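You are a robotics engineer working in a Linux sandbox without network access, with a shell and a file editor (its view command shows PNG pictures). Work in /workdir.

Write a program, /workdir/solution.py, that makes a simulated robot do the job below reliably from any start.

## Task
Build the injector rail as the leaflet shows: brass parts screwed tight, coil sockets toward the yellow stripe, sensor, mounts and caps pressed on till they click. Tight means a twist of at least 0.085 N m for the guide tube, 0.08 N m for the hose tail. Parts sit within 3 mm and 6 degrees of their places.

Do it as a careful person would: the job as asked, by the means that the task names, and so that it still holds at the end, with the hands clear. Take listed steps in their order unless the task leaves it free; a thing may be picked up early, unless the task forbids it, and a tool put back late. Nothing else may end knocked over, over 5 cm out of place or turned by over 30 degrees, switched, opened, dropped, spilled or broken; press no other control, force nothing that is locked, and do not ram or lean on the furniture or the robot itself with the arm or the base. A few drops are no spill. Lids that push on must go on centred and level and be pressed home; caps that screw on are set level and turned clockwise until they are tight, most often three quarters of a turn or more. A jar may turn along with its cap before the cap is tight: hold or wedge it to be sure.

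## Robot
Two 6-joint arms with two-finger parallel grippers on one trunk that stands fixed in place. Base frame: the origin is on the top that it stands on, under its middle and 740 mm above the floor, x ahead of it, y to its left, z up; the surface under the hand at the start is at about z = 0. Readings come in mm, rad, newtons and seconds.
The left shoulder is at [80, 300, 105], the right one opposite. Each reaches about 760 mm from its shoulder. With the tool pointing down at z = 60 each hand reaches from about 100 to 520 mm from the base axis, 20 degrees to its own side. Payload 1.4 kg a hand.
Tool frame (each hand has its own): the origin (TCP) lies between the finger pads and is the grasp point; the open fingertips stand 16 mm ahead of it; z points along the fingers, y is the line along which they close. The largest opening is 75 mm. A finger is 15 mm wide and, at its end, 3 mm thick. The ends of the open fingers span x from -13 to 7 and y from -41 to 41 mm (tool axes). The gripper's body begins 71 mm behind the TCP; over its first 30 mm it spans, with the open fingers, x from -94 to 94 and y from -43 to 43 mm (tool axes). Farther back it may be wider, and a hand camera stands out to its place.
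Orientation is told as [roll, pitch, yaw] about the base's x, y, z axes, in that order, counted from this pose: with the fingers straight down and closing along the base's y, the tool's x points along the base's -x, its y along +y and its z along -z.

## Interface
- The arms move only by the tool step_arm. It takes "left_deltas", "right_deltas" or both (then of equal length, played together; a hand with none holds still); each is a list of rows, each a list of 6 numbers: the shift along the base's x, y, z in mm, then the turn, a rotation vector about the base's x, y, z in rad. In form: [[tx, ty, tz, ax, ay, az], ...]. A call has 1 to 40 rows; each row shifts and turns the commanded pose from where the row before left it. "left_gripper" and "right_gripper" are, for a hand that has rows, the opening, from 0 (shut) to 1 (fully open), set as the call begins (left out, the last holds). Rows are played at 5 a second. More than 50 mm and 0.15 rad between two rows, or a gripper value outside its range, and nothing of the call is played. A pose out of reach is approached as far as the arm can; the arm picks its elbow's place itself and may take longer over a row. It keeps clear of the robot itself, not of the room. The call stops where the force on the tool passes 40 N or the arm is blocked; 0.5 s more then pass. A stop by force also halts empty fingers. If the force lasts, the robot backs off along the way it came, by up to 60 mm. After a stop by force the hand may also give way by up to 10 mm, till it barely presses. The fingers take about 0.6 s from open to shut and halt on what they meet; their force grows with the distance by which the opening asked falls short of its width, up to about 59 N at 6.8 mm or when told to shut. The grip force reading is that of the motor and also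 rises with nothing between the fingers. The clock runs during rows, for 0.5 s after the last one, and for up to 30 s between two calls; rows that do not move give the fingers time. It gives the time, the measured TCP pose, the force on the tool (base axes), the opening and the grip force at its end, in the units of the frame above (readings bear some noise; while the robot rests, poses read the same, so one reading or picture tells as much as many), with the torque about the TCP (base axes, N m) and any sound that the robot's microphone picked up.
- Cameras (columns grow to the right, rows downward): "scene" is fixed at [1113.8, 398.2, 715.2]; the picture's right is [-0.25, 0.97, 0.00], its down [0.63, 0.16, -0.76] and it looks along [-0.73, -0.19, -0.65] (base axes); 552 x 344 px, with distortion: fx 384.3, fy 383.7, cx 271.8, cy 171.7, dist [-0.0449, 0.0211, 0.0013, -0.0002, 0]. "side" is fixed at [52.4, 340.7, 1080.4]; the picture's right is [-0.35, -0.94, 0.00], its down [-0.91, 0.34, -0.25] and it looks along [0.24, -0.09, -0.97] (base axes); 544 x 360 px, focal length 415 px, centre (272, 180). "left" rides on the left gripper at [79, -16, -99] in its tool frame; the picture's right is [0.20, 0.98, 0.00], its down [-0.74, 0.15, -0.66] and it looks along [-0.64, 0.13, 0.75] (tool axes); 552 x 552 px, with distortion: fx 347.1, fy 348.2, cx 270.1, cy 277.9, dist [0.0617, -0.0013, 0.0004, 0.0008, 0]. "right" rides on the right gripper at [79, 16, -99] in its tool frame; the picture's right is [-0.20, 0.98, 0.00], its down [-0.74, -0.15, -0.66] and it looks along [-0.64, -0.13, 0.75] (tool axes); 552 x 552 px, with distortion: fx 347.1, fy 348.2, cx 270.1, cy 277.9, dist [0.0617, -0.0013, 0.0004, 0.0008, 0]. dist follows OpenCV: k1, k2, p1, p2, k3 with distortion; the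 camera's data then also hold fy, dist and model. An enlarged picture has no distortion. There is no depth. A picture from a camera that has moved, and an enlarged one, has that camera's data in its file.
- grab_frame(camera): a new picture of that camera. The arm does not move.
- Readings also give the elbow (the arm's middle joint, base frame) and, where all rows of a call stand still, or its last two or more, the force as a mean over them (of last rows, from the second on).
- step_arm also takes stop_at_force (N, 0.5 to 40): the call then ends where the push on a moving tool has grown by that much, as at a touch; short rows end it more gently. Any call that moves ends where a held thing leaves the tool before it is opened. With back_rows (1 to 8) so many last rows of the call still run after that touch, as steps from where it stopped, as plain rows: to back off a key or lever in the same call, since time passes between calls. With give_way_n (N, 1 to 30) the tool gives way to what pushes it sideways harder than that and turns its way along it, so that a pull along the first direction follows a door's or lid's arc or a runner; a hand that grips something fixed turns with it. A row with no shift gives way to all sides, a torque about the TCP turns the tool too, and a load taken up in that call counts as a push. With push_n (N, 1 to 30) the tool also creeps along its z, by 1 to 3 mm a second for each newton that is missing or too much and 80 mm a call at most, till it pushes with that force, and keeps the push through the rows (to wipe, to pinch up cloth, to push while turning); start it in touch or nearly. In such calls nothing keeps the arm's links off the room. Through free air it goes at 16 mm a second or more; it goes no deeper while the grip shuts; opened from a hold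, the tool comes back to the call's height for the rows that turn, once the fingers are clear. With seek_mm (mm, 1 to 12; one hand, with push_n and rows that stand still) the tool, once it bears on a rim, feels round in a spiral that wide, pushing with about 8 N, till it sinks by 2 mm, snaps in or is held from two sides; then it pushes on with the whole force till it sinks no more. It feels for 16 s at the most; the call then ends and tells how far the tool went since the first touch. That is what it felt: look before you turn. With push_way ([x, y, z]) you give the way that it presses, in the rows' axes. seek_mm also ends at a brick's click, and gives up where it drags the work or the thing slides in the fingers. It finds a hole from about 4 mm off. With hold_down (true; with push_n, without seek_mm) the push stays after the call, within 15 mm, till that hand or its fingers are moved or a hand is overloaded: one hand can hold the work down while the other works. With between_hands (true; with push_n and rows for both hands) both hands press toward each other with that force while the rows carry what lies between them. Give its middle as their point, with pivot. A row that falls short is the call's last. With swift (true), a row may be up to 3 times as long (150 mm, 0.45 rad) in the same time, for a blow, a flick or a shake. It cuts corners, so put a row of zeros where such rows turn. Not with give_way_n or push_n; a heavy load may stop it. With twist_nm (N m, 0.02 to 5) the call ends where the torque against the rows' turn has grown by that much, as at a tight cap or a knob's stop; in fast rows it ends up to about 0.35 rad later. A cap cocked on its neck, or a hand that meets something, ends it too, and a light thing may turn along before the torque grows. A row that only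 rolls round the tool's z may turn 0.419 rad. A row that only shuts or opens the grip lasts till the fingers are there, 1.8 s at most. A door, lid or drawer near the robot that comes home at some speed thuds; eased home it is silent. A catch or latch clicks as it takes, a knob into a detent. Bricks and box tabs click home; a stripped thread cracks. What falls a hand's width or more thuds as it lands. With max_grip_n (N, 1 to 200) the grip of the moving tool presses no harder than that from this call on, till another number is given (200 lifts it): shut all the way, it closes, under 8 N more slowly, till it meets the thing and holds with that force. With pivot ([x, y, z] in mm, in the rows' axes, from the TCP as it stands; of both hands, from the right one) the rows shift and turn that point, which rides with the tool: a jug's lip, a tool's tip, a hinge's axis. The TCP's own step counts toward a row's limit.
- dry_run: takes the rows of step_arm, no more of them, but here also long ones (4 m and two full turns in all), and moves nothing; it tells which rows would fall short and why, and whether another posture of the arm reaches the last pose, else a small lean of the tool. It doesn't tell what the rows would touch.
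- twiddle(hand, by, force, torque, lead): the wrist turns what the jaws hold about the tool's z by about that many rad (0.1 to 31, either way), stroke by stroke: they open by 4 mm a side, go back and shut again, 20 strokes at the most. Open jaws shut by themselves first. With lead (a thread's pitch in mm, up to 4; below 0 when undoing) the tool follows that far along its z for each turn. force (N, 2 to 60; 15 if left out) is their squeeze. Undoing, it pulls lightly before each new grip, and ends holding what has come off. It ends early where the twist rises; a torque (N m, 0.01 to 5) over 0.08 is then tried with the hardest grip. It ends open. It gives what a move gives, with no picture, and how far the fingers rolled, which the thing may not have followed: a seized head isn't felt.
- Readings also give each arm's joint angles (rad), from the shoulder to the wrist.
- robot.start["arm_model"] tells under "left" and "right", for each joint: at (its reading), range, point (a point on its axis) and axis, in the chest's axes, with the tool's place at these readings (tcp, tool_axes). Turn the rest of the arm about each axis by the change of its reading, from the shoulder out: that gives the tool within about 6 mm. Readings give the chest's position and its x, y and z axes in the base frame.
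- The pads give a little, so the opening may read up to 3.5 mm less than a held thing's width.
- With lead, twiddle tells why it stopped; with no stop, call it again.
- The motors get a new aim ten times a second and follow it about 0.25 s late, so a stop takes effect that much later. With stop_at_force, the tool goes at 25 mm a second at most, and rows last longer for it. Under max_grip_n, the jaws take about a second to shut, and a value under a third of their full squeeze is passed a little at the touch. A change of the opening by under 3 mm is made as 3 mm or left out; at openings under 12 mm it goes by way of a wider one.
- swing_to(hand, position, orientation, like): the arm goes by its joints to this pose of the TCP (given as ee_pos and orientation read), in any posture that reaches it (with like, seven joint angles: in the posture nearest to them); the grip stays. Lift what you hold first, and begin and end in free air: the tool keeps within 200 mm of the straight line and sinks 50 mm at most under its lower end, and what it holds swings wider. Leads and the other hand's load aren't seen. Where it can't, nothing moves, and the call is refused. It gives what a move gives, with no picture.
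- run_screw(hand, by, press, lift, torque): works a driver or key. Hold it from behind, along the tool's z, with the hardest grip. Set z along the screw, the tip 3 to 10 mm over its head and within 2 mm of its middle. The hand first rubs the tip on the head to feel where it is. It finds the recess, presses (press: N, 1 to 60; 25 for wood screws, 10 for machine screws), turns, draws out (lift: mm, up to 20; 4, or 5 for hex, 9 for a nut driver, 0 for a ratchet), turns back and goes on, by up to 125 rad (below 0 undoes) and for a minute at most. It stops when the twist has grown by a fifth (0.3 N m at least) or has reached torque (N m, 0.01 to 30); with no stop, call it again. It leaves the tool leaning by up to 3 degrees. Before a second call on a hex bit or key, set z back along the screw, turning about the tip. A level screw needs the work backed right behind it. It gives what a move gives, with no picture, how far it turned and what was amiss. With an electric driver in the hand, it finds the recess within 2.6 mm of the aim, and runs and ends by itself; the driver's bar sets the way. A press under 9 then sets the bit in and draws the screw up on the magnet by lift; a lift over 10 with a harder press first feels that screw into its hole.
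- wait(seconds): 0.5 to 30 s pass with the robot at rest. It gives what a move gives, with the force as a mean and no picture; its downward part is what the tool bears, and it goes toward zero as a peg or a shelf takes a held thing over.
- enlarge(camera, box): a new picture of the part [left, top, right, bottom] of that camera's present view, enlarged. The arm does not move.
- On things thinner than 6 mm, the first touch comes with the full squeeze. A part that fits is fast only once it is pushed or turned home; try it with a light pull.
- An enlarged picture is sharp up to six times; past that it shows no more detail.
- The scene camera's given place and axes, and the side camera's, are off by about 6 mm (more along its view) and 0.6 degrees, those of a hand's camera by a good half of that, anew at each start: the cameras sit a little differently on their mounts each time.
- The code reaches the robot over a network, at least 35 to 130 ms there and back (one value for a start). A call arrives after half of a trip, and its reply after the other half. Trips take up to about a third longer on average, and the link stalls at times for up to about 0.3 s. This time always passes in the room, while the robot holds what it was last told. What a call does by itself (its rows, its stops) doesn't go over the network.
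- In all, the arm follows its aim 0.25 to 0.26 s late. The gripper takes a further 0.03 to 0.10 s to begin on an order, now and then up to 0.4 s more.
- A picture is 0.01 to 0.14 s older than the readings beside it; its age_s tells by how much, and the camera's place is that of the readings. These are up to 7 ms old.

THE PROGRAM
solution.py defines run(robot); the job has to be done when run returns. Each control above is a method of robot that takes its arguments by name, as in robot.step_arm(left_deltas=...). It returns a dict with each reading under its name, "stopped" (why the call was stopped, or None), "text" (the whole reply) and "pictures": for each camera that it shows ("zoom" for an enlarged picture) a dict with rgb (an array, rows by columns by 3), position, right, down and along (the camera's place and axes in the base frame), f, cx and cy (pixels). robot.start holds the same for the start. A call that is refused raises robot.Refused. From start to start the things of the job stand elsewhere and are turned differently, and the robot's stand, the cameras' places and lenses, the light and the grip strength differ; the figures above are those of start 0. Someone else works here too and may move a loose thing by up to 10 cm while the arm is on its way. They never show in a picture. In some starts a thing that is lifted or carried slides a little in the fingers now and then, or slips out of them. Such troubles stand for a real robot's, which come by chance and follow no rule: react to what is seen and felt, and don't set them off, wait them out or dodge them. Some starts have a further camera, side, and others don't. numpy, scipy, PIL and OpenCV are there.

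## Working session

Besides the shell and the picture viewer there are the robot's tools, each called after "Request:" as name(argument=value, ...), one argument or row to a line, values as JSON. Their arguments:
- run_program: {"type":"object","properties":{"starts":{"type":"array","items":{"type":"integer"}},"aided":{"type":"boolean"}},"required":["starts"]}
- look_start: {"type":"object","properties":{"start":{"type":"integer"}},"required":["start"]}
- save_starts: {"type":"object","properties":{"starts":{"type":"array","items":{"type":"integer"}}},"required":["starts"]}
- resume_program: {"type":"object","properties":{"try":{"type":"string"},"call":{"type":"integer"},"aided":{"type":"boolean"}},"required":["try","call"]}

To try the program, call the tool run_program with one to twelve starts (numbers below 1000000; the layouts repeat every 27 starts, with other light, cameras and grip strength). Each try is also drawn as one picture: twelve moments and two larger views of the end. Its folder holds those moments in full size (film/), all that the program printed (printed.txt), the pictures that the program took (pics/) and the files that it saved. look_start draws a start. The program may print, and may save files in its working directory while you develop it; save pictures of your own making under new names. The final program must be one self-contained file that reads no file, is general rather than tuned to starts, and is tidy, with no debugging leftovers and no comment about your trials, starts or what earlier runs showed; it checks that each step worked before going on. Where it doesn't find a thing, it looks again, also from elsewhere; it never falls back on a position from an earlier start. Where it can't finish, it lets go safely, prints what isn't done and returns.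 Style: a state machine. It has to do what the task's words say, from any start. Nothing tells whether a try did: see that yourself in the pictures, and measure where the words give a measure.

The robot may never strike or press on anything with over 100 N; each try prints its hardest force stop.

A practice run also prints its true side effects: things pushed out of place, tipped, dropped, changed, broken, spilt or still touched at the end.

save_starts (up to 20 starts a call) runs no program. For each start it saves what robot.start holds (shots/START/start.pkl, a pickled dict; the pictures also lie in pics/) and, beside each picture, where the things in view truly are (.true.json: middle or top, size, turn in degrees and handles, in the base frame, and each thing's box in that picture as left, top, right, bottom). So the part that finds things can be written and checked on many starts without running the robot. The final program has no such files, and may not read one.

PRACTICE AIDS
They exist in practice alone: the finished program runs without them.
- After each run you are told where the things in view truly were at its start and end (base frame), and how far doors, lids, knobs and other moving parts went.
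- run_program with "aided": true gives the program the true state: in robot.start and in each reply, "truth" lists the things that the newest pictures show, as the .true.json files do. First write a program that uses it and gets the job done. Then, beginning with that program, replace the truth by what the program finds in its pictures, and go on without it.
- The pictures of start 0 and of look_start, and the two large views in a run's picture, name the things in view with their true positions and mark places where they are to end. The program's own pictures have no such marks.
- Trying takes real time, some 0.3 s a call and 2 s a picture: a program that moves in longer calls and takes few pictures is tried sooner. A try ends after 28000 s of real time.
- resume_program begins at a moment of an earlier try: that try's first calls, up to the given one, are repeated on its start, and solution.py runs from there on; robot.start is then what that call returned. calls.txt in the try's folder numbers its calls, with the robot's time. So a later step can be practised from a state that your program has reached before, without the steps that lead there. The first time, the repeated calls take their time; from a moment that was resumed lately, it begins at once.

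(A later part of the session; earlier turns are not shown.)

Request:
run_program(
  starts=[29,32,33,34,35,36,37,38,39,46,47,48],
)

```text
start 29: the program ran to its end; ended at 1799 s after 1110 calls; force stops 0; side effects: none; picture: runs/023_start29/film.png
truly, at the start (base frame, mm): plunger middle [441.0, 335.0, 13.0], turned 180.0 degrees; injector coil middle [273.0, 614.0, 14.0], turned 104.0 degrees; plunger middle [231.0, 255.0, 13.0], turned 21.0 degrees; injector coil middle [577.0, 670.0, 14.0], turned 111.0 degrees; plunger middle [508.0, 223.0, 13.0], turned 58.0 degrees; injector coil middle [491.0, 707.0, 14.0], turned 95.0 degrees; plunger middle [285.0, 164.0, 17.0], turned -103.0 degrees; injector coil middle [143.0, 613.0, 14.0], turned -35.0 degrees; guide tube middle [392.0, 606.0, 10.0], turned -24.0 degrees; coil cap middle [442.0, 147.0, 8.0], turned -143.0 degrees; guide tube middle [472.0, 381.0, 10.0], turned -158.0 degrees; coil cap middle [189.0, 262.0, 8.0], turned 7.0 degrees; guide tube middle [218.0, 330.0, 10.0], turned 74.0 degrees; coil cap middle [202.0, 426.0, 8.0], turned 157.0 degrees; guide tube middle [456.0, 527.0, 10.0], turned -175.0 degrees; coil cap middle [497.0, 53.0, 8.0], turned 49.0 degrees
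truly, at the end (base frame, mm): injector coil middle [314.0, 308.0, 64.0], turned -86.0 degrees; injector coil middle [301.0, 434.0, 64.0], turned -84.0 degrees; injector coil middle [305.0, 392.0, 64.0], turned -84.0 degrees; injector coil middle [310.0, 350.0, 64.0], turned -84.0 degrees; guide tube middle [307.0, 434.0, 62.0], turned 96.0 degrees; coil cap middle [311.0, 393.0, 86.0], turned -134.0 degrees; guide tube middle [316.0, 351.0, 62.0], turned 86.0 degrees; coil cap middle [316.0, 351.0, 86.0], turned 5.0 degrees; guide tube middle [320.0, 309.0, 62.0], turned 107.0 degrees; coil cap middle [320.0, 309.0, 86.0], turned 90.0 degrees; guide tube middle [311.0, 393.0, 62.0], turned -135.0 degrees; coil cap middle [307.0, 434.0, 86.0], turned -3.0 degrees; hose tail middle [303.0, 475.0, 58.0], turned -14.0 degrees; temperature sensor middle [324.0, 268.0, 59.0], turned -114.0 degrees; rubber mount middle [263.0, 471.0, 39.0], turned -107.0 degrees; rubber mount middle [285.0, 264.0, 39.0], turned 89.0 degrees
Trouble: the arm was stopped: stopped in row 1 (left hand): the held thing left the tool; the commanded pose is now the measured one

start 32: the program ran to its end; ended at 1778 s after 1062 calls; force stops 0; side effects: none; picture: runs/023_start32/film.png
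truly, at the start (base frame, mm): plunger middle [142.0, 526.0, 13.0], turned -116.0 degrees; injector coil middle [395.0, 691.0, 14.0], turned 116.0 degrees; plunger middle [497.0, 433.0, 13.0], turned 126.0 degrees; injector coil middle [277.0, 679.0, 14.0], turned -146.0 degrees; plunger middle [406.0, 82.0, 13.0], turned 76.0 degrees; injector coil middle [307.0, 773.0, 14.0], turned -97.0 degrees; plunger middle [456.0, 302.0, 13.0], turned -43.0 degrees; injector coil middle [474.0, 818.0, 14.0], turned -144.0 degrees; guide tube middle [136.0, 581.0, 10.0], turned -123.0 degrees; coil cap middle [447.0, 145.0, 8.0], turned 171.0 degrees; guide tube middle [27.0, 649.0, 10.0], turned 162.0 degrees; coil cap middle [429.0, 209.0, 8.0], turned 131.0 degrees; guide tube middle [547.0, 675.0, 10.0], turned 8.0 degrees; coil cap middle [500.0, 379.0, 8.0], turned 56.0 degrees; guide tube middle [376.0, 560.0, 10.0], turned -126.0 degrees; coil cap middle [160.0, 169.0, 8.0], turned 159.0 degrees
truly, at the end (base frame, mm): injector coil middle [321.0, 411.0, 64.0], turned -87.0 degrees; injector coil middle [323.0, 369.0, 64.0], turned -85.0 degrees; injector coil middle [318.0, 452.0, 64.0], turned -87.0 degrees; injector coil middle [315.0, 495.0, 64.0], turned -86.0 degrees; guide tube middle [327.0, 411.0, 62.0], turned 134.0 degrees; coil cap middle [322.0, 495.0, 86.0], turned 147.0 degrees; guide tube middle [322.0, 495.0, 62.0], turned 131.0 degrees; coil cap middle [327.0, 411.0, 86.0], turned 144.0 degrees; guide tube middle [324.0, 453.0, 62.0], turned -177.0 degrees; coil cap middle [329.0, 369.0, 86.0], turned 166.0 degrees; guide tube middle [329.0, 369.0, 62.0], turned 75.0 degrees; coil cap middle [324.0, 453.0, 86.0], turned -179.0 degrees;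 hose tail middle [319.0, 536.0, 58.0], turned -136.0 degrees; temperature sensor middle [332.0, 328.0, 59.0], turned -115.0 degrees; rubber mount middle [292.0, 326.0, 39.0], turned 124.0 degrees; rubber mount middle [279.0, 534.0, 39.0], turned 128.0 degrees

start 33: the program ran to its end; ended at 2076 s after 1218 calls; force stops 0; side effects: none; picture: runs/023_start33/film.png
truly, at the start (base frame, mm): plunger middle [515.0, -82.0, 13.0], turned -106.0 degrees; injector coil middle [229.0, 228.0, 14.0], turned -175.0 degrees; plunger middle [541.0, 148.0, 13.0], turned 31.0 degrees; injector coil middle [510.0, 334.0, 14.0], turned 72.0 degrees; plunger middle [389.0, 29.0, 13.0], turned -19.0 degrees; injector coil middle [452.0, 203.0, 14.0], turned -30.0 degrees; plunger middle [533.0, 68.0, 13.0], turned -161.0 degrees; injector coil middle [427.0, 546.0, 14.0], turned -113.0 degrees; guide tube middle [394.0, 619.0, 10.0], turned 64.0 degrees; coil cap middle [177.0, 97.0, 8.0], turned 177.0 degrees; guide tube middle [635.0, 578.0, 10.0], turned -89.0 degrees; coil cap middle [390.0, -35.0, 8.0], turned -37.0 degrees; guide tube middle [236.0, 343.0, 10.0], turned -139.0 degrees; coil cap middle [254.0, 154.0, 8.0], turned -117.0 degrees; guide tube middle [414.0, 450.0, 10.0], turned 152.0 degrees; coil cap middle [457.0, -131.0, 8.0], turned 82.0 degrees
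truly, at the end (base frame, mm): plunger middle [379.0, 289.0, 51.0], turned -33.0 degrees; injector coil middle [370.0, 205.0, 64.0], turned -91.0 degrees; plunger middle [375.0, 163.0, 51.0], turned -90.0 degrees; injector coil middle [371.0, 247.0, 64.0], turned -92.0 degrees; plunger middle [376.0, 205.0, 51.0], turned -22.0 degrees; injector coil middle [369.0, 163.0, 64.0], turned -92.0 degrees; plunger middle [377.0, 247.0, 51.0], turned -161.0 degrees; injector coil middle [373.0, 289.0, 64.0], turned -92.0 degrees; guide tube middle [376.0, 205.0, 62.0], turned -172.0 degrees; coil cap middle [376.0, 205.0, 86.0], turned 167.0 degrees; guide tube middle [379.0, 289.0, 62.0], turned 178.0 degrees; coil cap middle [379.0, 289.0, 86.0], turned 110.0 degrees; guide tube middle [375.0, 163.0, 62.0], turned 168.0 degrees; coil cap middle [375.0, 163.0, 86.0], turned 174.0 degrees; guide tube middle [377.0, 247.0, 62.0], turned 28.0 degrees; coil cap middle [377.0, 247.0, 86.0], turned 170.0 degrees
Trouble: the arm was stopped: stopped in row 7 (left hand): the held thing left the tool; the commanded pose is now the measured one
Trouble: no clear way for the arm

start 34: the program ran to its end; ended at 1939 s after 1194 calls; force stops 0; side effects: none; picture: runs/023_start34/film.png
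truly, at the start (base frame, mm): plunger middle [512.0, -155.0, 13.0], turned -26.0 degrees; injector coil middle [483.0, 362.0, 14.0], turned -97.0 degrees; plunger middle [447.0, 182.0, 13.0], turned 136.0 degrees; injector coil middle [400.0, 375.0, 14.0], turned 57.0 degrees; plunger middle [384.0, -154.0, 13.0], turned 131.0 degrees; injector coil middle [400.0, 599.0, 14.0], turned -63.0 degrees; plunger middle [142.0, -177.0, 13.0], turned -37.0 degrees; injector coil middle [377.0, 464.0, 14.0], turned -122.0 degrees; guide tube middle [132.0, 418.0, 10.0], turned -163.0 degrees; coil cap middle [504.0, 120.0, 8.0], turned 57.0 degrees; guide tube middle [275.0, 167.0, 10.0], turned 54.0 degrees; coil cap middle [244.0, 86.0, 8.0], turned 144.0 degrees; guide tube middle [445.0, 265.0, 10.0], turned -100.0 degrees; coil cap middle [401.0, -102.0, 8.0], turned -8.0 degrees; guide tube middle [558.0, 480.0, 10.0], turned 63.0 degrees; coil cap middle [204.0, 17.0, 8.0], turned -149.0 degrees
truly, at the end (base frame, mm): plunger middle [353.0, 178.0, 51.0], turned 1.0 degrees; injector coil middle [344.0, 137.0, 64.0], turned -96.0 degrees; plunger middle [347.0, 94.0, 51.0], turned 93.0 degrees; injector coil middle [341.0, 95.0, 64.0], turned -94.0 degrees; plunger middle [350.0, 136.0, 51.0], turned 161.0 degrees; injector coil middle [351.0, 220.0, 64.0], turned -95.0 degrees; plunger middle [356.0, 220.0, 51.0], turned 64.0 degrees; injector coil middle [347.0, 178.0, 64.0], turned -94.0 degrees; guide tube middle [353.0, 178.0, 62.0], turned 75.0 degrees; coil cap middle [356.0, 220.0, 86.0], turned -30.0 degrees; guide tube middle [347.0, 94.0, 62.0], turned 108.0 degrees; coil cap middle [347.0, 94.0, 86.0], turned -99.0 degrees; guide tube middle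 [350.0, 136.0, 62.0], turned 166.0 degrees; coil cap middle [353.0, 178.0, 86.0], turned -26.0 degrees; guide tube middle [356.0, 220.0, 62.0], turned 115.0 degrees; coil cap middle [350.0, 136.0, 86.0], turned -169.0 degrees
Trouble: the sensor is not held as it should be
Trouble: the arm was stopped: stopped in row 4 (left hand): the held thing left the tool; the commanded pose is now the measured one

start 35: the program ran to its end; ended at 1771 s after 1053 calls; force stops 0; side effects: none; picture: runs/023_start35/film.png
truly, at the start (base frame, mm): plunger middle [157.0, -138.0, 13.0], turned 130.0 degrees; injector coil middle [504.0, 648.0, 14.0], turned 129.0 degrees; plunger middle [225.0, 55.0, 13.0], turned -131.0 degrees; injector coil middle [237.0, 500.0, 14.0], turned -139.0 degrees; plunger middle [366.0, -155.0, 13.0], turned 3.0 degrees; injector coil middle [504.0, 516.0, 14.0], turned -161.0 degrees; plunger middle [419.0, 110.0, 13.0], turned 58.0 degrees; injector coil middle [479.0, 361.0, 14.0], turned 21.0 degrees; guide tube middle [466.0, 231.0, 10.0], turned 160.0 degrees; coil cap middle [393.0, -61.0, 8.0], turned -153.0 degrees; guide tube middle [195.0, 260.0, 10.0], turned 100.0 degrees; coil cap middle [340.0, -218.0, 8.0], turned 72.0 degrees; guide tube middle [185.0, 594.0, 10.0], turned -133.0 degrees; coil cap middle [358.0, 14.0, 8.0], turned -62.0 degrees; guide tube middle [393.0, 202.0, 10.0], turned 102.0 degrees; coil cap middle [445.0, 31.0, 8.0], turned 18.0 degrees
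truly, at the end (base frame, mm): injector coil middle [328.0, 186.0, 64.0], turned -89.0 degrees; injector coil middle [327.0, 228.0, 64.0], turned -89.0 degrees; injector coil middle [327.0, 269.0, 64.0], turned -87.0 degrees; injector coil middle [329.0, 144.0, 64.0], turned -89.0 degrees; guide tube middle [333.0, 228.0, 62.0], turned 91.0 degrees; coil cap middle [333.0, 228.0, 86.0], turned -171.0 degrees; guide tube middle [334.0, 186.0, 62.0], turned 131.0 degrees; coil cap middle [333.0, 270.0, 86.0], turned -157.0 degrees; guide tube middle [333.0, 270.0, 62.0], turned 19.0 degrees; coil cap middle [335.0, 144.0, 86.0], turned -132.0 degrees; guide tube middle [335.0, 144.0, 62.0], turned 92.0 degrees; coil cap middle [334.0, 186.0, 86.0], turned -82.0 degrees; hose tail middle [332.0, 311.0, 58.0], turned -179.0 degrees; temperature sensor middle [336.0, 103.0, 59.0], turned -141.0 degrees; rubber mount middle [296.0, 102.0, 39.0], turned 52.0 degrees; rubber mount middle [292.0, 310.0, 39.0], turned 85.0 degrees

start 36: the program ran to its end; ended at 1738 s after 1040 calls; force stops 0; side effects: none; picture: runs/023_start36/film.png
truly, at the start (base frame, mm): plunger middle [397.0, 49.0, 13.0], turned -3.0 degrees; injector coil middle [500.0, 301.0, 14.0], turned 133.0 degrees; plunger middle [119.0, 92.0, 13.0], turned -109.0 degrees; injector coil middle [289.0, 692.0, 14.0], turned -80.0 degrees; plunger middle [392.0, 256.0, 13.0], turned -90.0 degrees; injector coil middle [421.0, 825.0, 14.0], turned 152.0 degrees; plunger middle [72.0, 131.0, 13.0], turned -27.0 degrees; injector coil middle [413.0, 395.0, 14.0], turned 21.0 degrees; guide tube middle [523.0, 504.0, 10.0], turned 80.0 degrees; coil cap middle [207.0, 459.0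, 8.0], turned 55.0 degrees; guide tube middle [447.0, 576.0, 10.0], turned 51.0 degrees; coil cap middle [406.0, 300.0, 8.0], turned -161.0 degrees; guide tube middle [192.0, 522.0, 10.0], turned -164.0 degrees; coil cap middle [509.0, 231.0, 8.0], turned -179.0 degrees; guide tube middle [361.0, 714.0, 10.0], turned 174.0 degrees; coil cap middle [216.0, 18.0, 8.0], turned -136.0 degrees
truly, at the end (base frame, mm): injector coil middle [319.0, 395.0, 64.0], turned -92.0 degrees; injector coil middle [322.0, 437.0, 64.0], turned -94.0 degrees; injector coil middle [324.0, 479.0, 64.0], turned -93.0 degrees; injector coil middle [317.0, 353.0, 64.0], turned -93.0 degrees; guide tube middle [327.0, 437.0, 62.0], turned -132.0 degrees; coil cap middle [323.0, 353.0, 86.0], turned 17.0 degrees; guide tube middle [325.0, 395.0, 62.0], turned -163.0 degrees; coil cap middle [325.0, 395.0, 86.0], turned -141.0 degrees; guide tube middle [323.0, 353.0, 62.0], turned 118.0 degrees; coil cap middle [327.0, 437.0, 86.0], turned 111.0 degrees; guide tube middle [330.0, 479.0, 62.0], turned -133.0 degrees; coil cap middle [330.0, 479.0, 86.0], turned -97.0 degrees; hose tail middle [332.0, 520.0, 58.0], turned -113.0 degrees; temperature sensor middle [321.0, 312.0, 59.0], turned -109.0 degrees; rubber mount middle [281.0, 314.0, 39.0], turned 122.0 degrees; rubber mount middle [292.0, 522.0, 39.0], turned 107.0 degrees

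start 37: the program ran to its end; ended at 1692 s after 1031 calls; force stops 0; side effects: none; picture: runs/023_start37/film.png
truly, at the start (base frame, mm): plunger middle [205.0, 233.0, 13.0], turned 69.0 degrees; injector coil middle [323.0, 530.0, 14.0], turned -49.0 degrees; plunger middle [260.0, 448.0, 13.0], turned 29.0 degrees; injector coil middle [506.0, 679.0, 14.0], turned -18.0 degrees; plunger middle [543.0, 95.0, 13.0], turned -31.0 degrees; injector coil middle [473.0, 334.0, 14.0], turned -82.0 degrees; plunger middle [214.0, 339.0, 13.0], turned 63.0 degrees; injector coil middle [431.0, 558.0, 14.0], turned 101.0 degrees; guide tube middle [406.0, 654.0, 10.0], turned 115.0 degrees; coil cap middle [452.0, -31.0, 8.0], turned 135.0 degrees; guide tube middle [98.0, 507.0, 10.0], turned -108.0 degrees; coil cap middle [440.0, 421.0, 8.0], turned 176.0 degrees; guide tube middle [214.0, 579.0, 10.0], turned -149.0 degrees; coil cap middle [502.0, 180.0, 8.0], turned -23.0 degrees; guide tube middle [161.0, 414.0, 10.0], turned 80.0 degrees; coil cap middle [444.0, 55.0, 8.0], turned 137.0 degrees
truly, at the end (base frame, mm): injector coil middle [314.0, 304.0, 64.0], turned -92.0 degrees; injector coil middle [319.0, 387.0, 64.0], turned -94.0 degrees; injector coil middle [321.0, 430.0, 64.0], turned -94.0 degrees; injector coil middle [317.0, 345.0, 64.0], turned -92.0 degrees; guide tube middle [327.0, 429.0, 62.0], turned 116.0 degrees; coil cap middle [327.0, 429.0, 86.0], turned 168.0 degrees; guide tube middle [325.0, 387.0, 62.0], turned 138.0 degrees; coil cap middle [320.0, 303.0, 86.0], turned 86.0 degrees; guide tube middle [322.0, 345.0, 62.0], turned 107.0 degrees; coil cap middle [322.0, 345.0, 86.0], turned -112.0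 degrees; guide tube middle [320.0, 303.0, 62.0], turned -164.0 degrees; coil cap middle [325.0, 387.0, 86.0], turned -71.0 degrees; hose tail middle [330.0, 470.0, 58.0], turned -132.0 degrees; temperature sensor middle [317.0, 262.0, 59.0], turned -105.0 degrees; rubber mount middle [277.0, 265.0, 39.0], turned -158.0 degrees; rubber mount middle [290.0, 472.0, 39.0], turned 98.0 degrees

start 38: the program ran to its end; ended at 3664 s after 881 calls; force stops 0; side effects: none; picture: runs/023_start38/film.png
truly, at the start (base frame, mm): plunger middle [527.0, -144.0, 13.0], turned 135.0 degrees; injector coil middle [521.0, 365.0, 14.0], turned -131.0 degrees; plunger middle [208.0, 171.0, 13.0], turned -29.0 degrees; injector coil middle [374.0, 592.0, 14.0], turned 105.0 degrees; plunger middle [423.0, 196.0, 13.0], turned 125.0 degrees; injector coil middle [498.0, 272.0, 14.0], turned -68.0 degrees; plunger middle [417.0, 102.0, 13.0], turned 56.0 degrees; injector coil middle [427.0, 330.0, 14.0], turned -157.0 degrees; guide tube middle [234.0, 478.0, 10.0], turned 99.0 degrees; coil cap middle [448.0, 151.0, 8.0], turned -158.0 degrees; guide tube middle [643.0, 592.0, 10.0], turned -178.0 degrees; coil cap middle [422.0, -79.0, 8.0], turned -76.0 degrees; guide tube middle [436.0, 455.0, 10.0], turned 83.0 degrees; coil cap middle [516.0, 219.0, 8.0], turned 161.0 degrees; guide tube middle [192.0, 275.0, 10.0], turned 30.0 degrees; coil cap middle [115.0, 184.0, 8.0], turned 155.0 degrees
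truly, at the end (base frame, mm): plunger middle [527.0, -144.0, 13.0], turned 135.0 degrees; injector coil middle [521.0, 365.0, 14.0], turned -131.0 degrees; plunger middle [208.0, 171.0, 13.0], turned -29.0 degrees; injector coil middle [374.0, 592.0, 14.0], turned 105.0 degrees; plunger middle [423.0, 196.0, 13.0], turned 125.0 degrees; injector coil middle [498.0, 272.0, 14.0], turned -68.0 degrees; plunger middle [417.0, 102.0, 13.0], turned 56.0 degrees; injector coil middle [427.0, 330.0, 14.0], turned -157.0 degrees; guide tube middle [234.0, 478.0, 10.0], turned 99.0 degrees; coil cap middle [448.0, 151.0, 8.0], turned -158.0 degrees; guide tube middle [643.0, 592.0, 10.0], turned -178.0 degrees; coil cap middle [422.0, -79.0, 8.0], turned -76.0 degrees; guide tube middle [436.0, 455.0, 10.0], turned 83.0 degrees; coil cap middle [516.0, 219.0, 8.0], turned 161.0 degrees; guide tube middle [192.0, 275.0, 10.0], turned 30.0 degrees; coil cap middle [115.0, 184.0, 8.0], turned 155.0 degrees
e: no way to take the plunger
Trouble: no way to take the plunger
Trouble: no way to take the plunger
Trouble: no way to take the plunger
Trouble: too many attempts at the plunger
Trouble: no way to take the plunger
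Trouble: no way to take the plunger
Trouble: no way to take the plunger
Trouble: no way to take the plunger
Trouble: no way to take the plunger
Trouble: no way to take the plunger
Trouble: no way to take the plunger
Trouble: no way to take the plunger
Trouble: no way to take the plunger
Trouble: no way to take the plunger
Trouble: no way to take the plunger
Trouble: no way to take the plunger
Trouble: no way to take the plunger
Trouble: no way to take the plunger
Trouble: no way to take the plunger
Trouble: no way to take the plunger
Trouble: no way to take the plunger
Trouble: too many attempts at the plunger
Trouble: no way to take the mount
Trouble: no way to take the mount
Trouble: no way to take the mount
Trouble: no way to take the mount
Trouble: no way to take the mount
Trouble: no way to take the mount
Trouble: no way to take the mount
Trouble: no way to take the mount
Trouble: no way to take the mount
Trouble: no way to take the mount
Trouble: no way to take the mount
Trouble: no way to take the mount
Trouble: too many attempts at the mount
Trouble: no way to take the hose tail
Trouble: no way to take the hose tail
Trouble: no way to take the hose tail
Trouble: no way to take the hose tail
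Trouble: no way to take the hose tail
Trouble: no way to take the hose tail
Trouble: no way to take the hose tail
Trouble: no way to take the hose tail
Trouble: no way to take the hose tail
Trouble: too many attempts at the hose tail
Not done: the plunger at -63 mm along the rail
Not done: the plunger at -21 mm along the rail
Not done: the plunger at +21 mm along the rail
Not done: the plunger at +63 mm along the rail
Not done: the guide tube at -63 mm along the rail
Not done: the guide tube at -21 mm along the rail
Not done: the guide tube at +21 mm along the rail
Not done: the guide tube at +63 mm along the rail
Not done: the mount at +104 mm along the rail
Not done: the hose tail at +104 mm along the rail
Not done: the coil at -63 mm along the rail
Not done: the coil at -21 mm along the rail
Not done: the coil at +21 mm along the rail
Not done: the coil at +63 mm along the rail
Not done: the cap at -63 mm along the rail
Not done: the cap at -21 mm along the rail
Not done: the cap at +21 mm along the rail
Not done: the cap at +63 mm along the rail

start 39: the program ran to its end; ended at 1750 s after 1040 calls; force stops 0; side effects: none; picture: runs/023_start39/film.png
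truly, at the start (base frame, mm): plunger middle [419.0, 107.0, 13.0], turned 45.0 degrees; injector coil middle [355.0, 704.0, 14.0], turned -8.0 degrees; plunger middle [198.0, 22.0, 13.0], turned 96.0 degrees; injector coil middle [493.0, 470.0, 14.0], turned 130.0 degrees; plunger middle [237.0, 114.0, 13.0], turned -67.0 degrees; injector coil middle [451.0, 367.0, 14.0], turned 169.0 degrees; plunger middle [499.0, 248.0, 13.0], turned 48.0 degrees; injector coil middle [258.0, 704.0, 14.0], turned -32.0 degrees; guide tube middle [485.0, 738.0, 10.0], turned -163.0 degrees; coil cap middle [354.0, 104.0, 8.0], turned -101.0 degrees; guide tube middle [265.0, 388.0, 10.0], turned -111.0 degrees; coil cap middle [216.0, 257.0, 8.0], turned -38.0 degrees; guide tube middle [222.0, 336.0, 10.0], turned 12.0 degrees; coil cap middle [454.0, 256.0, 8.0], turned 57.0 degrees; guide tube middle [506.0, 633.0, 10.0], turned -66.0 degrees; coil cap middle [361.0, -32.0, 8.0], turned 18.0 degrees
truly, at the end (base frame, mm): injector coil middle [343.0, 397.0, 64.0], turned -91.0 degrees; injector coil middle [342.0, 356.0, 64.0], turned -92.0 degrees; injector coil middle [341.0, 313.0, 64.0], turned -91.0 degrees; injector coil middle [343.0, 440.0, 64.0], turned -91.0 degrees; guide tube middle [348.0, 397.0, 62.0], turned 140.0 degrees; coil cap middle [348.0, 397.0, 86.0], turned -81.0 degrees; guide tube middle [347.0, 313.0, 62.0], turned 99.0 degrees; coil cap middle [347.0, 313.0, 86.0], turned -47.0 degrees; guide tube middle [349.0, 439.0, 62.0], turned -1.0 degrees; coil cap middle [348.0, 355.0, 86.0], turned -13.0 degrees; guide tube middle [348.0, 355.0, 62.0], turned 120.0 degrees; coil cap middle [349.0, 439.0, 86.0], turned 115.0 degrees; hose tail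 middle [350.0, 480.0, 58.0], turned 149.0 degrees; temperature sensor middle [346.0, 272.0, 59.0], turned -120.0 degrees; rubber mount middle [306.0, 273.0, 39.0], turned -150.0 degrees; rubber mount middle [310.0, 481.0, 39.0], turned -124.0 degrees
Trouble: the mount is not held as it should be

start 46: the program ran to its end; ended at 1882 s after 1128 calls; force stops 0; side effects: none; picture: runs/023_start46/film.png
truly, at the start (base frame, mm): plunger middle [551.0, -35.0, 13.0], turned -9.0 degrees; injector coil middle [506.0, 405.0, 14.0], turned -151.0 degrees; plunger middle [501.0, 335.0, 13.0], turned 82.0 degrees; injector coil middle [544.0, 301.0, 14.0], turned -15.0 degrees; plunger middle [181.0, 43.0, 13.0], turned -169.0 degrees; injector coil middle [240.0, 383.0, 14.0], turned -116.0 degrees; plunger middle [378.0, 164.0, 13.0], turned -175.0 degrees; injector coil middle [403.0, 673.0, 14.0], turned 51.0 degrees; guide tube middle [536.0, 727.0, 10.0], turned -146.0 degrees; coil cap middle [503.0, 64.0, 8.0], turned 161.0 degrees; guide tube middle [440.0, 558.0, 10.0], turned 156.0 degrees; coil cap middle [482.0, 123.0, 8.0], turned 14.0 degrees; guide tube middle [517.0, 560.0, 10.0], turned -22.0 degrees; coil cap middle [604.0, 27.0, 8.0], turned -125.0 degrees; guide tube middle [128.0, 644.0, 10.0], turned 5.0 degrees; coil cap middle [211.0, 240.0, 8.0], turned 21.0 degrees
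truly, at the end (base frame, mm): injector coil middle [372.0, 337.0, 64.0], turned -91.0 degrees; injector coil middle [373.0, 378.0, 64.0], turned -91.0 degrees; injector coil middle [371.0, 295.0, 64.0], turned -91.0 degrees; injector coil middle [373.0, 420.0, 64.0], turned -90.0 degrees; guide tube middle [379.0, 421.0, 62.0], turned 170.0 degrees; coil cap middle [378.0, 379.0, 86.0], turned 87.0 degrees; guide tube middle [377.0, 295.0, 62.0], turned -169.0 degrees; coil cap middle [378.0, 337.0, 86.0], turned -66.0 degrees; guide tube middle [378.0, 337.0, 62.0], turned -170.0 degrees; coil cap middle [379.0, 421.0, 86.0], turned -62.0 degrees; guide tube middle [378.0, 379.0, 62.0], turned -110.0 degrees; coil cap middle [377.0, 295.0, 86.0], turned 23.0 degrees; hose tail middle [380.0, 462.0, 58.0], turned 131.0 degrees; temperature sensor middle [377.0, 254.0, 59.0], turned -110.0 degrees; rubber mount middle [340.0, 462.0, 39.0], turned 142.0 degrees; rubber mount middle [337.0, 254.0, 39.0], turned 175.0 degrees

start 47: the program ran to its end; ended at 1753 s after 1012 calls; force stops 0; side effects: none; picture: runs/023_start47/film.png
truly, at the start (base frame, mm): plunger middle [441.0, 437.0, 13.0], turned -67.0 degrees; injector coil middle [420.0, 356.0, 14.0], turned -95.0 degrees; plunger middle [218.0, 151.0, 13.0], turned 168.0 degrees; injector coil middle [432.0, 525.0, 14.0], turned 119.0 degrees; plunger middle [204.0, 338.0, 13.0], turned 85.0 degrees; injector coil middle [268.0, 820.0, 14.0], turned 142.0 degrees; plunger middle [495.0, 92.0, 13.0], turned 44.0 degrees; injector coil middle [425.0, 681.0, 14.0], turned -153.0 degrees; guide tube middle [355.0, 552.0, 10.0], turned -170.0 degrees; coil cap middle [476.0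, 383.0, 8.0], turned 167.0 degrees; guide tube middle [287.0, 619.0, 10.0], turned 53.0 degrees; coil cap middle [504.0, 39.0, 8.0], turned 171.0 degrees; guide tube middle [258.0, 427.0, 10.0], turned 80.0 degrees; coil cap middle [442.0, 249.0, 8.0], turned -128.0 degrees; guide tube middle [213.0, 674.0, 10.0], turned -99.0 degrees; coil cap middle [129.0, 154.0, 8.0], turned 155.0 degrees
truly, at the end (base frame, mm): injector coil middle [332.0, 323.0, 64.0], turned -88.0 degrees; injector coil middle [331.0, 365.0, 64.0], turned -88.0 degrees; injector coil middle [329.0, 449.0, 64.0], turned -88.0 degrees; plunger middle [336.0, 407.0, 51.0], turned 95.0 degrees; injector coil middle [330.0, 407.0, 64.0], turned -88.0 degrees; guide tube middle [337.0, 365.0, 62.0], turned -149.0 degrees; coil cap middle [338.0, 323.0, 86.0], turned 68.0 degrees; guide tube middle [336.0, 407.0, 62.0], turned 161.0 degrees; coil cap middle [335.0, 449.0, 86.0], turned -152.0 degrees; guide tube middle [338.0, 323.0, 62.0], turned -138.0 degrees; coil cap middle [337.0, 365.0, 86.0], turned -116.0 degrees; guide tube middle [335.0, 449.0, 62.0], turned -128.0 degrees; coil cap middle [336.0, 407.0, 86.0], turned -129.0 degrees; hose tail middle [333.0, 490.0, 58.0], turned 132.0 degrees; temperature sensor middle [339.0, 282.0, 59.0], turned -108.0 degrees; rubber mount middle [299.0, 281.0, 39.0], turned 102.0 degrees
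Trouble: no clear way for the arm

start 48: the program ran to its end; ended at 1786 s after 1097 calls; force stops 0; side effects: none; picture: runs/023_start48/film.png
truly, at the start (base frame, mm): plunger middle [432.0, 105.0, 13.0], turned 142.0 degrees; injector coil middle [429.0, 377.0, 14.0], turned -16.0 degrees; plunger middle [262.0, -101.0, 13.0], turned 1.0 degrees; injector coil middle [449.0, 293.0, 14.0], turned 137.0 degrees; plunger middle [477.0, 146.0, 13.0], turned 51.0 degrees; injector coil middle [149.0, 281.0, 14.0], turned 48.0 degrees; plunger middle [445.0, 165.0, 13.0], turned 11.0 degrees; injector coil middle [516.0, 495.0, 14.0], turned -45.0 degrees; guide tube middle [190.0, 219.0, 10.0], turned -10.0 degrees; coil cap middle [184.0, 105.0, 8.0], turned 34.0 degrees; guide tube middle [376.0, 643.0, 10.0], turned -131.0 degrees; coil cap middle [382.0, 20.0, 8.0], turned 74.0 degrees; guide tube middle [185.0, 444.0, 10.0], turned 169.0 degrees; coil cap middle [135.0, 104.0, 8.0], turned -4.0 degrees; guide tube middle [386.0, 477.0, 10.0], turned -98.0 degrees; coil cap middle [260.0, -137.0, 8.0], turned 7.0 degrees
truly, at the end (base frame, mm): injector coil middle [335.0, 298.0, 64.0], turned -86.0 degrees; injector coil middle [345.0, 173.0, 64.0], turned -85.0 degrees; injector coil middle [342.0, 214.0, 64.0], turned -87.0 degrees; injector coil middle [339.0, 257.0, 64.0], turned -86.0 degrees; guide tube middle [351.0, 173.0, 62.0], turned 75.0 degrees; coil cap middle [351.0, 173.0, 86.0], turned 8.0 degrees; guide tube middle [344.0, 257.0, 62.0], turned 94.0 degrees; coil cap middle [348.0, 215.0, 86.0], turned 32.0 degrees; guide tube middle [348.0, 215.0, 62.0], turned 95.0 degrees; coil cap middle [344.0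, 257.0, 86.0], turned -16.0 degrees; guide tube middle [341.0, 299.0, 62.0], turned 125.0 degrees; coil cap middle [341.0, 299.0, 86.0], turned 180.0 degrees; hose tail middle [338.0, 340.0, 58.0], turned 114.0 degrees; temperature sensor middle [355.0, 132.0, 59.0], turned -135.0 degrees; rubber mount middle [298.0, 337.0, 39.0], turned 93.0 degrees; rubber mount middle [315.0, 129.0, 39.0], turned 108.0 degrees
```

```bash
cd /workdir; ls runs/023_start38 runs/023_start38/pics | head -32 | tr '\n' ' '; ls runs/023_start38/pics | wc -l; head -c 900 runs/023_start38/calls.txt; echo; cat $(ls runs/023_start38/pics/*left.json | sed -n 2p); uniq -c runs/023_start38/printed.txt | head; sed -n 1,92p src/d_find.py
```

```text
runs/023_start38: calls.txt film film.png pics printed.txt solution.py  runs/023_start38/pics: 000_left.json 000_left.png 000_right.json 000_right.png 000_scene.json 000_scene.png 000_side.json 000_side.png 006_left.json 006_left.png 009_left.json 009_left.png 011_left.json 011_left.png 013_left.json 013_left.png 016_left.json 016_left.png 018_left.json 018_left.png 020_left.json 020_left.png 023_left.json 824
1 2.0 s step_arm
2 4.1 s step_arm
3 6.1 s step_arm
4 9.4 s step_arm
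5 9.6 s grab_frame
6 11.4 s step_arm
7 11.6 s grab_frame
8 13.5 s step_arm
9 13.6 s grab_frame
10 15.5 s step_arm
11 15.7 s grab_frame
12 17.5 s step_arm
13 17.7 s grab_frame
14 19.6 s step_arm
15 19.8 s grab_frame
16 21.6 s step_arm
17 21.8 s grab_frame
18 23.8 s step_arm
19 23.9 s grab_frame
20 30.4 s step_arm
21 30.6 s grab_frame
22 32.8 s step_arm
23 32.9 s grab_frame
24 35.7 s step_arm
25 35.8 s grab_frame
26 38.7 s step_arm
27 38.8 s grab_frame
28 42.4 s step_arm
29 42.5 s grab_frame
30 48.1 s step_arm
31 48.3 s grab_frame
32 51.2 s step_arm
33 51.4 s grab_frame
34 54.0 s step_arm
35 54.1 s grab_frame
36 56.4 s step_arm
37 56.5 s grab_frame
38 76.3 s step_arm
39 81.0 s step_arm
40 81.2 s grab_frame
41 83.4 s step_arm
42 83.5 s grab_frame
43 85.6 s step_arm
44 85.8 s grab_frame
45 87.9 s step_arm
46 88.0 s grab_fram
{"position": [84.2, 2.6, 409.4], "right": [-0.666, 0.7011, -0.2549], "down": [0.671, 0.7123, 0.2059], "along": [0.326, -0.0339, -0.9448], "f": 347.1, "cx": 270.1, "cy": 277.9, "fy": 348.2, "dist": [0.0617, -0.0013, 0.0004, 0.0008, 0], "model": "radial", "age_s": 0.041}     18 Trouble: no way to take the plunger
      1 Trouble: too many attempts at the plunger
     15 Trouble: no way to take the plunger
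      1 Trouble: too many attempts at the plunger
     17 Trouble: no way to take the plunger
      1 Trouble: too many attempts at the plunger
     17 Trouble: no way to take the plunger
      1 Trouble: too many attempts at the plunger
     12 Trouble: no way to take the mount
      1 Trouble: too many attempts at the mount
# ------------------------------------------------------------- finding parts

class Plan:
    """A map of the bench, drawn from views: where each paint shows, and small sharp shapes."""

    PAINTS = ("brass", "blue", "green", "orange", "black")
    CELL, HALF = 2.0, 540.0

    def __init__(self, views):
        cell = self.CELL
        size = (round(2 * self.HALF / cell),) * 2
        sums, self.seen = np.zeros((len(self.PAINTS) + 2, *size), np.float32), np.zeros(size, np.float32)
        for view in views:
            to_camera = inv(view.camera) @ shift(-self.HALF, -self.HALF, 11)
            lens = np.array([[view.f, 0, view.centre[0]], [0, view.f, view.centre[1]], [0, 0, 1]])
            H = lens @ (to_camera[:3, [0, 1, 3]] * [cell, cell, 1])

            def laid_flat(image):
                return cv2.warpPerspective(np.float32(image), H, size, flags=cv2.INTER_LINEAR | cv2.WARP_INVERSE_MAP,
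                                           borderMode=cv2.BORDER_REPLICATE)
            uv = np.stack(np.meshgrid(*(np.linspace(0, n - 1, 24) for n in view.size)), -1)
            steep = cv2.resize(np.maximum(-(view.rays(uv) @ view.camera[2, :3]), 0), view.size)
            ahead = np.add.outer(H[2, 1] * np.arange(size[1]), H[2, 0] * np.arange(size[0])) + H[2, 2] > 0
            weight = np.pad(np.where(view.open & (steep > 0.4), steep ** 4, 0)[1:-1, 1:-1], 1)
            weight = laid_flat(weight) * ahead
            blur = max(0.4, 0.4 * cell * view.f / view.camera[2, 3])
            logs = laid_flat(cv2.GaussianBlur(view.logs, (0, 0), blur))
            paper = np.clip(logs @ np.float32([7.1, -6.9, 0.1]), -1.0, 1.0)
            logs -= cv2.resize(cv2.medianBlur(np.uint8(np.clip(logs[::4, ::4].mean(2) * 80 + 160, 0, 255)), 13)
                               / 80 - 2, size)[..., None].astype(np.float32)
            dx, dy = (cv2.Sobel(logs @ CONTRAST, -1, *d) / 8 for d in ((1, 0), (0, 1)))
            inner = cv2.erode(np.uint8(weight > 0), np.ones((5, 5)))
            xx, xy, yy = (cv2.GaussianBlur(p.sum(2) * inner, (0, 0), 5 / cell) for p in (dx * dx, dx * dy, dy * dy))
            sharp = np.sqrt(np.maximum((xx + yy) / 2 - np.hypot((xx - yy) / 2, xy), 0))
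            sums += np.array([*map(shades(logs).get, self.PAINTS), sharp, paper]) * weight
            self.seen += weight
        self.maps = dict(zip((*self.PAINTS, "steel", "paper"), sums / (self.seen + 0.01)))

    def read(self, image, points):
        return sample(np.float32(image), (np.asarray(points)[..., :2] + self.HALF) / self.CELL)

    def peaks(self, paint, floor):
        """Places where a paint is thickest, best first."""
        image = self.maps[paint]
        if paint != "steel":
            image = cv2.GaussianBlur(image, (0, 0), (8 if paint in ("brass", "orange") else 5) / self.CELL)
        top = cv2.dilate(image, np.ones((2 * round(11 / self.CELL) + 1,) * 2))
        rows, columns = np.nonzero((image >= top) & (image > floor))
        return [np.array([columns[i], rows[i]]) * self.CELL - self.HALF for i in np.argsort(-image[rows, columns])]

    def best_place(self, image, points, judge, xs, ys, yaws):
        """The place of a pattern of points on a map that a judge of the values there likes best."""
        centres, best = np.array(list(itertools.product(xs, ys)), float), (-np.inf, None)
        for yaw in np.array(yaws) * DEG:
            score = judge(self.read(image, centres[:, None] + np.array(points) @ rz(yaw)[:2, :2].T))
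            if score.max() > best[0]:
                best = (score.max(), flat(*centres[score.argmax()], yaw))
        return best

    def leaflet(self):
        """The place of the middle of the leaflet's lower edge; its x points away from the reader."""
        pairs = [((d, y), (-d, y)) for y in range(-200, 201, 20) for d in (8, 18)]
        pairs += [((d, s * 200), (d, s * 240)) for s in (1, -1) for d in range(10, 50, 6)]
        score, place = self.best_place(self.maps["paper"], np.reshape(pairs, (-1, 2)),
                                       lambda v: np.minimum(v[:, ::2] - v[:, 1::2], 0.4).mean(1),
                                       range(120, 380, 4), range(-160, 161, 8), range(-30, 31, 2))
        return place if score > 0.1 else None


def leaflet_fit(views, place):
    """How sharply some views show the lower edge and the sides of a leaflet in some place."""
    T, total = place @ pose(ry(30 * DEG)), 0.0
    edges = [((0, y, z), (0, y, z + 60)) for y in (-210, 210) for z in (5, 65, 125)]
    edges += [((0, y, 2), (0, y + 100, 2)) for y in (-200, -100, 0, 100)]
    points = apply(T, np.array([np.linspace(*edge, 12) for edge in edges]))
    for view in views:
        near = apply(inv(view.camera), points)
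        uv = view.pixels(near)
        across = (uv[:, -1:] - uv[:, :1])[..., ::-1] * [1, -1]
        across *= 3 / (np.linalg.norm(across, axis=2, keepdims=True) + 1e-9)
        step = (sample(view.logs, uv + across) - sample(view.logs, uv - across)) @ CONTRAST
        shown = view.sees(uv) & (near[..., 2] > 50)
        total += np.minimum(np.linalg.norm(np.median(step * shown[..., None], axis=1), axis=1), 0.25).sum()
    return total


def directed(kind, stance):
    """Whether it matters how a part is turned on the table."""
    return stance in LYING or kind is COIL


class Part:
```

View /workdir/runs/023_start38/film.png

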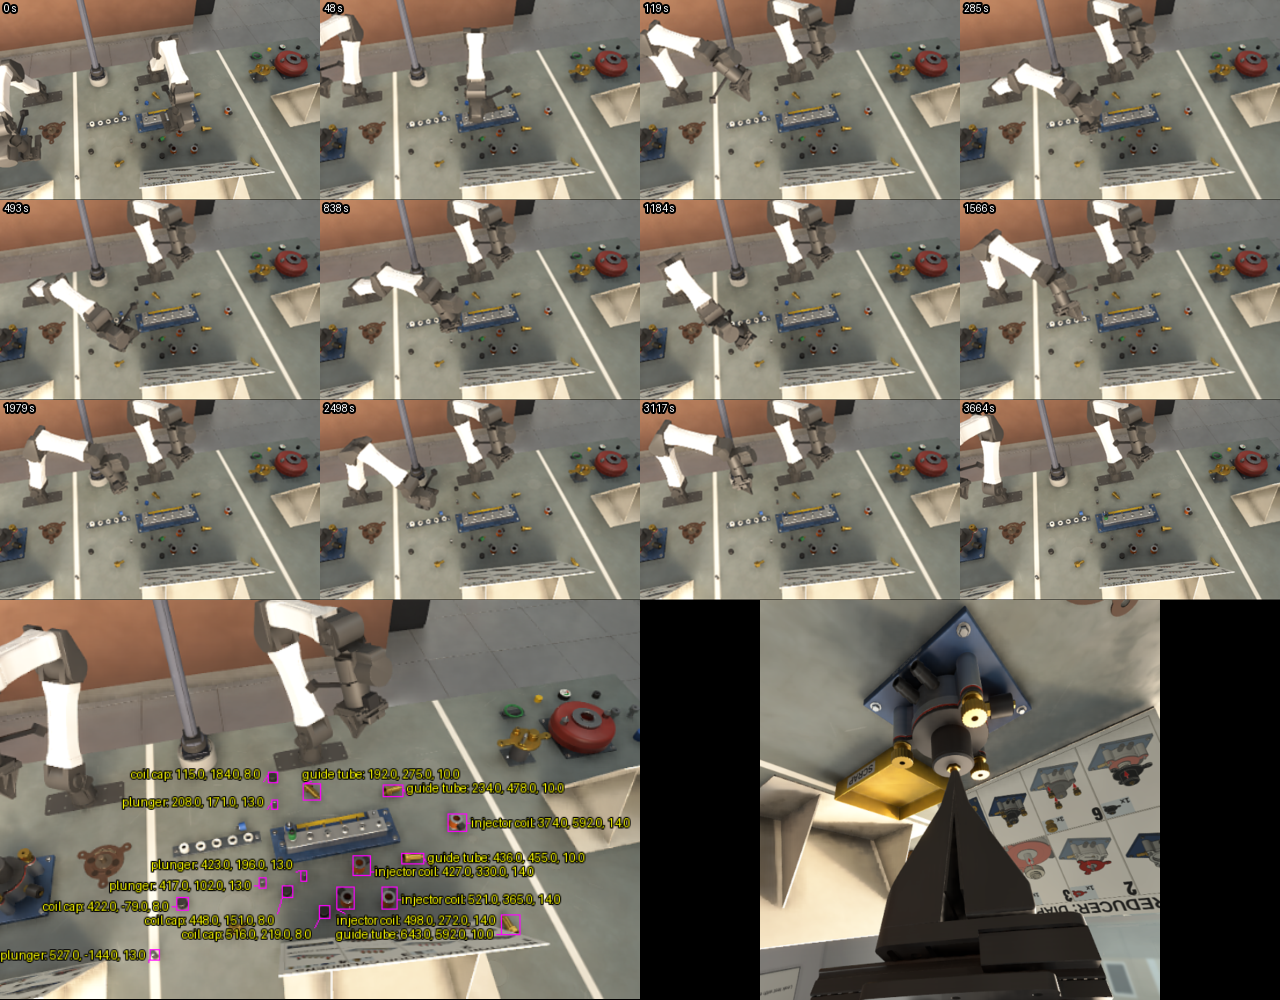

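Request:
save_starts(
  starts=[38],
)

```text
shots/38: start.pkl, pics/000_scene.true.json, pics/000_right.true.json, pics/000_left.true.json, pics/000_side.true.json
```

```bash
cd /workdir && sed -n '8,190p' src/d_calib.py; ls runs/023_start38/pics | grep png | sed -n 5,24p | tr '\n' ' '
```

```text
    u, _, v = np.linalg.svd(np.array([picture["right"], picture["down"], picture["along"]], float).T)
    return inv(read_pose(reading, hand)) @ pose(u @ v, picture["position"])


def gravity_load(q, hand):
    """How the arm's weight bears on each joint, as lever arms in units of 100 mm."""
    joints, T = skeleton(q, hand)
    weight, out = apply(T, (-44, 0, -100)), np.array([math.cos(q[0]), math.sin(q[0]), 0])
    yaw_axis = rz(q[0]) @ ry(q[1] + q[2] + q[3])[:, 0]
    levers = [(weight - joint) @ out for joint in joints[:3]]
    return np.array([0, *levers, np.cross(weight - joints[3], UP) @ yaw_axis, 0]) / 100


class Calibration:
    """A Kalman filter for each arm's errors and for the rail's place. It gives poses in the rail's frame."""

    # Joint offsets, camera mount, sag of the joints under the arm's weight, shift and lean of the arm's base.
    PER_ARM = np.concatenate([np.array([1.5, 1.5, 1.5, 2.5, 2.5, 3.0]) * DEG, [2.5] * 3, [0.4 * DEG] * 3,
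                              np.array([0.15, 0.15, 0.4, 0.4]) * DEG, [4.0, 4.0, 3.0], [0.5 * DEG] * 2])

    def __init__(self, start):
        self.stated = {hand: stated_mount(start, hand) for hand in HANDS}
        self.sigma = np.concatenate([self.PER_ARM, self.PER_ARM, [20, 20, 6 * DEG]])
        self.reset((0, 0, 0))

    def reset(self, rail):
        self.x, self.P = np.concatenate([np.zeros(len(self.sigma) - 3), rail]), np.diag(self.sigma ** 2)

    def span(self, hand):
        first = HANDS.index(hand) * len(self.PER_ARM)
        return slice(first, first + len(self.PER_ARM))

    def joint_error(self, hand, q, x=None):
        own = (self.x if x is None else x)[self.span(hand)]
        return own[:6] + np.concatenate([[0], own[12:16], [0]]) * gravity_load(q, hand)

    def stand(self, x=None):
        """The robot's base frame."""
        return inv(flat(*(self.x if x is None else x)[-3:]))

    def base(self, hand, x=None):
        """The frame in which an arm's kinematics hold."""
        own = (self.x if x is None else x)[self.span(hand)]
        return self.stand(x) @ shift(*arm_base(hand)) @ small([*own[16:21], 0]) @ shift(*-arm_base(hand))

    def tool(self, hand, q, x=None):
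        return self.base(hand, x) @ forward(q + self.joint_error(hand, q, x), hand)

    def mount(self, hand, x=None):
        return self.stated[hand] @ small((self.x if x is None else x)[self.span(hand)][6:12])

    def camera(self, view, x=None):
        return self.tool(view.hand, view.q, x) @ self.mount(view.hand, x)

    def expect(self, view):
        """The pose at which a view should show the rail, its derivative by the state, and its covariance."""
        T, n = inv(self.camera(view)), len(self.x)
        J = np.zeros((6, n))
        for i in [*range(n)[self.span(view.hand)], n - 3, n - 2, n - 1]:
            J[:, i] = gap(T, inv(self.camera(view, self.x + 1e-5 * np.eye(n)[i]))) / 1e-5
        A = adjoint(inv(T))
        return T, J, J @ self.P @ J.T + A @ CAMERA_NOISE @ A.T

    def absorb(self, J, fit):
        step, self.P = absorb(self.P, J, fit)
        self.x = self.x + step


def rail_pattern(draw):
    """What the rail's blue and yellow should look like; draw(x0, x1, half length, z) gives a mask."""
    stripe, plate = draw(-48, -35.5, 85, 12), draw(-49, 49, 149, 10)
    metal = np.maximum(draw(-9, 30, 120, 36), draw(-9, 30, 120, 14))
    blue = np.clip(plate - metal - stripe, 0, 1)
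    return blue - 0.5 * (draw(-62, 62, 165, 10) - blue), 3 * stripe - 0.5 * draw(-62, 30, 110, 12)


def rail_colours(view):
    return [np.clip(3 * tint(paint, view.logs) - 1.4, -0.4, 1) * view.valid for paint in ("blue", "yellow")]


def to_level(camera, rays, z):
    """Where rays of a camera meet a level plane; rays that don't point down end far away."""
    rays = rays @ camera[:3, :3].T
    return camera[:3, 3] + rays * (camera[2, 3] - z) / np.maximum(-rays[..., 2:], 0.02)


def rail_guesses(views, calibration):
    """Places (x, y, yaw) where a yellow stripe of the right size lies on blue, the likeliest first."""
    guesses = []
    rim = [(x, y, 12) for x in (-30, 42) for y in range(-80, 81, 20)]
    rim += [(x, y, 12) for x in (-25, 25) for y in (-140, 140)]
    for view in views:
        camera = calibration.camera(view)
        yellow = np.uint8((tint("yellow", view.logs) > 0.6) & view.valid)
        for contour in cv2.findContours(yellow, cv2.RETR_EXTERNAL, cv2.CHAIN_APPROX_NONE)[0]:
            points = to_level(camera, view.rays(contour[:, 0]), 12)
            centre, (length, width), degrees = cv2.minAreaRect(np.float32(points[:, :2]))
            if not (135 < max(length, width) < 205 and min(length, width) < 45):
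                continue
            for yaw in (degrees + 90 * (length > width) + np.array([0, 180])) * DEG:
                place = flat(*centre, yaw) @ shift(41.6)
                uv = view.pixels(apply(inv(camera) @ place, rim))
                blue = np.mean(tint("blue", sample(view.logs, uv[None])[0]) * view.sees(uv))
                guesses.append((blue - abs(max(length, width) - 170) / 200, (*place[:2, 3], wrap(yaw))))
    return [place for score, place in sorted(guesses, reverse=True) if score > 0.1]


def align_rail(view, T, reach):
    """Turns the camera so that the rail's colours, expected at T, match the picture's."""
    size, pad = (view.size[0] // 4, view.size[1] // 4), math.ceil(reach / 4)
    images = [cv2.resize(np.float32(c), size, interpolation=cv2.INTER_AREA) for c in rail_colours(view)]
    best = (-np.inf, T)
    for roll in np.arange(-3, 4) * min(2.2 * DEG, reach / view.f / 4):
        rolled = pose(rz(roll)) @ T

        def draw(x0, x1, length, z):
            mask = np.zeros((size[1] + 2 * pad, size[0] + 2 * pad), np.float32)
            points = apply(rolled, [(x, y, z) for x in (x0, x1) for y in np.linspace(-length, length, 12)])
            points = points[points[:, 2] > 20]
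            if len(points) > 2:
                uv = (view.pixels(points) - 1.5) / 4 + pad
                cv2.fillConvexPoly(mask, cv2.convexHull(np.int32(uv * 8)), 1, shift=3)
            return mask
        score = sum(cv2.matchTemplate(p, image, cv2.TM_CCORR) for p, image in zip(rail_pattern(draw), images))
        _, top, _, (u, v) = cv2.minMaxLoc(score)
        if top > best[0]:
            best = (top, pose(turn(np.array([v - pad, pad - u, 0]) * 4 / view.f)) @ rolled)
    return best[1]


def pixel_doubt(view, T, covariance, points):
    """The largest standard deviation, in pixels, of some points of a model at T."""
    place = apply(T, points)
    shown = (place[:, 2] > 25) & view.sees(view.pixels(place))
    doubt = 0.0
    for p, there in zip(np.array(points, float)[shown], place[shown]):
        J = T[:3, :3] @ np.column_stack([np.eye(3), np.cross(np.eye(3), p).T])
        J = (J[:2] - np.outer(there[:2] / there[2], J[2])) * view.f / there[2]
        doubt = max(doubt, math.sqrt(np.linalg.eigvalsh(J @ covariance @ J.T)[-1]))
    return doubt


RAIL_MARKS = [(x, y, 20) for x in (-42, 10, 45) for y in (-140, -70, 0, 70, 140)]


def sight_rail(view, calibration, others=()):
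    """Fits the rail in a view and learns from it. others lists (model, pose in the camera)."""
    T, J, S = calibration.expect(view)
    doubt, scale = pixel_doubt(view, T, S, RAIL_MARKS), view.f / max(norm(T[:3, 3]), 120)
    rough = doubt > 3.5 * scale
    if rail_marks_shown(view, calibration) < (8 if rough else 3):
        return None
    first = align_rail(view, T, min(3 * doubt, 70)) if rough else T
    fit = Fit(view, RAIL, T, S, 10 * scale if rough else 2.5 * doubt + 2, others, first)
    if fit.support < 0.45 or fit.surprise > 6 or fit.length < 60:
        return None
    calibration.absorb(J, fit)
    return fit


def rail_marks_shown(view, calibration):
    place = apply(inv(calibration.camera(view)), RAIL_MARKS)
    return int((view.sees(view.pixels(place)) & (place[:, 2] > 25)).sum())


def find_rail(views, calibration):
    """Finds the rail in the views and calibrates on it."""
    calibration.reset((0, 0, 0))
    for guess in rail_guesses(views, calibration)[:8]:
        calibration.reset(guess)
        ordered = sorted(views, key=lambda view: -rail_marks_shown(view, calibration))
        fits = [sight_rail(view, calibration) for view in ordered]
        if sum(fit.length for fit in fits if fit is not None and fit.support > 0.6) > 250:
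            return True
    calibration.reset((0, 0, 0))
    return False


006_left.png 009_left.png 011_left.png 013_left.png 016_left.png 018_left.png 020_left.png 023_left.png 026_left.png 028_left.png 031_left.png 033_left.png 036_left.png 039_left.png 041_left.png 044_left.png 046_left.png 050_right.png 053_right.png 055_right.png 
```

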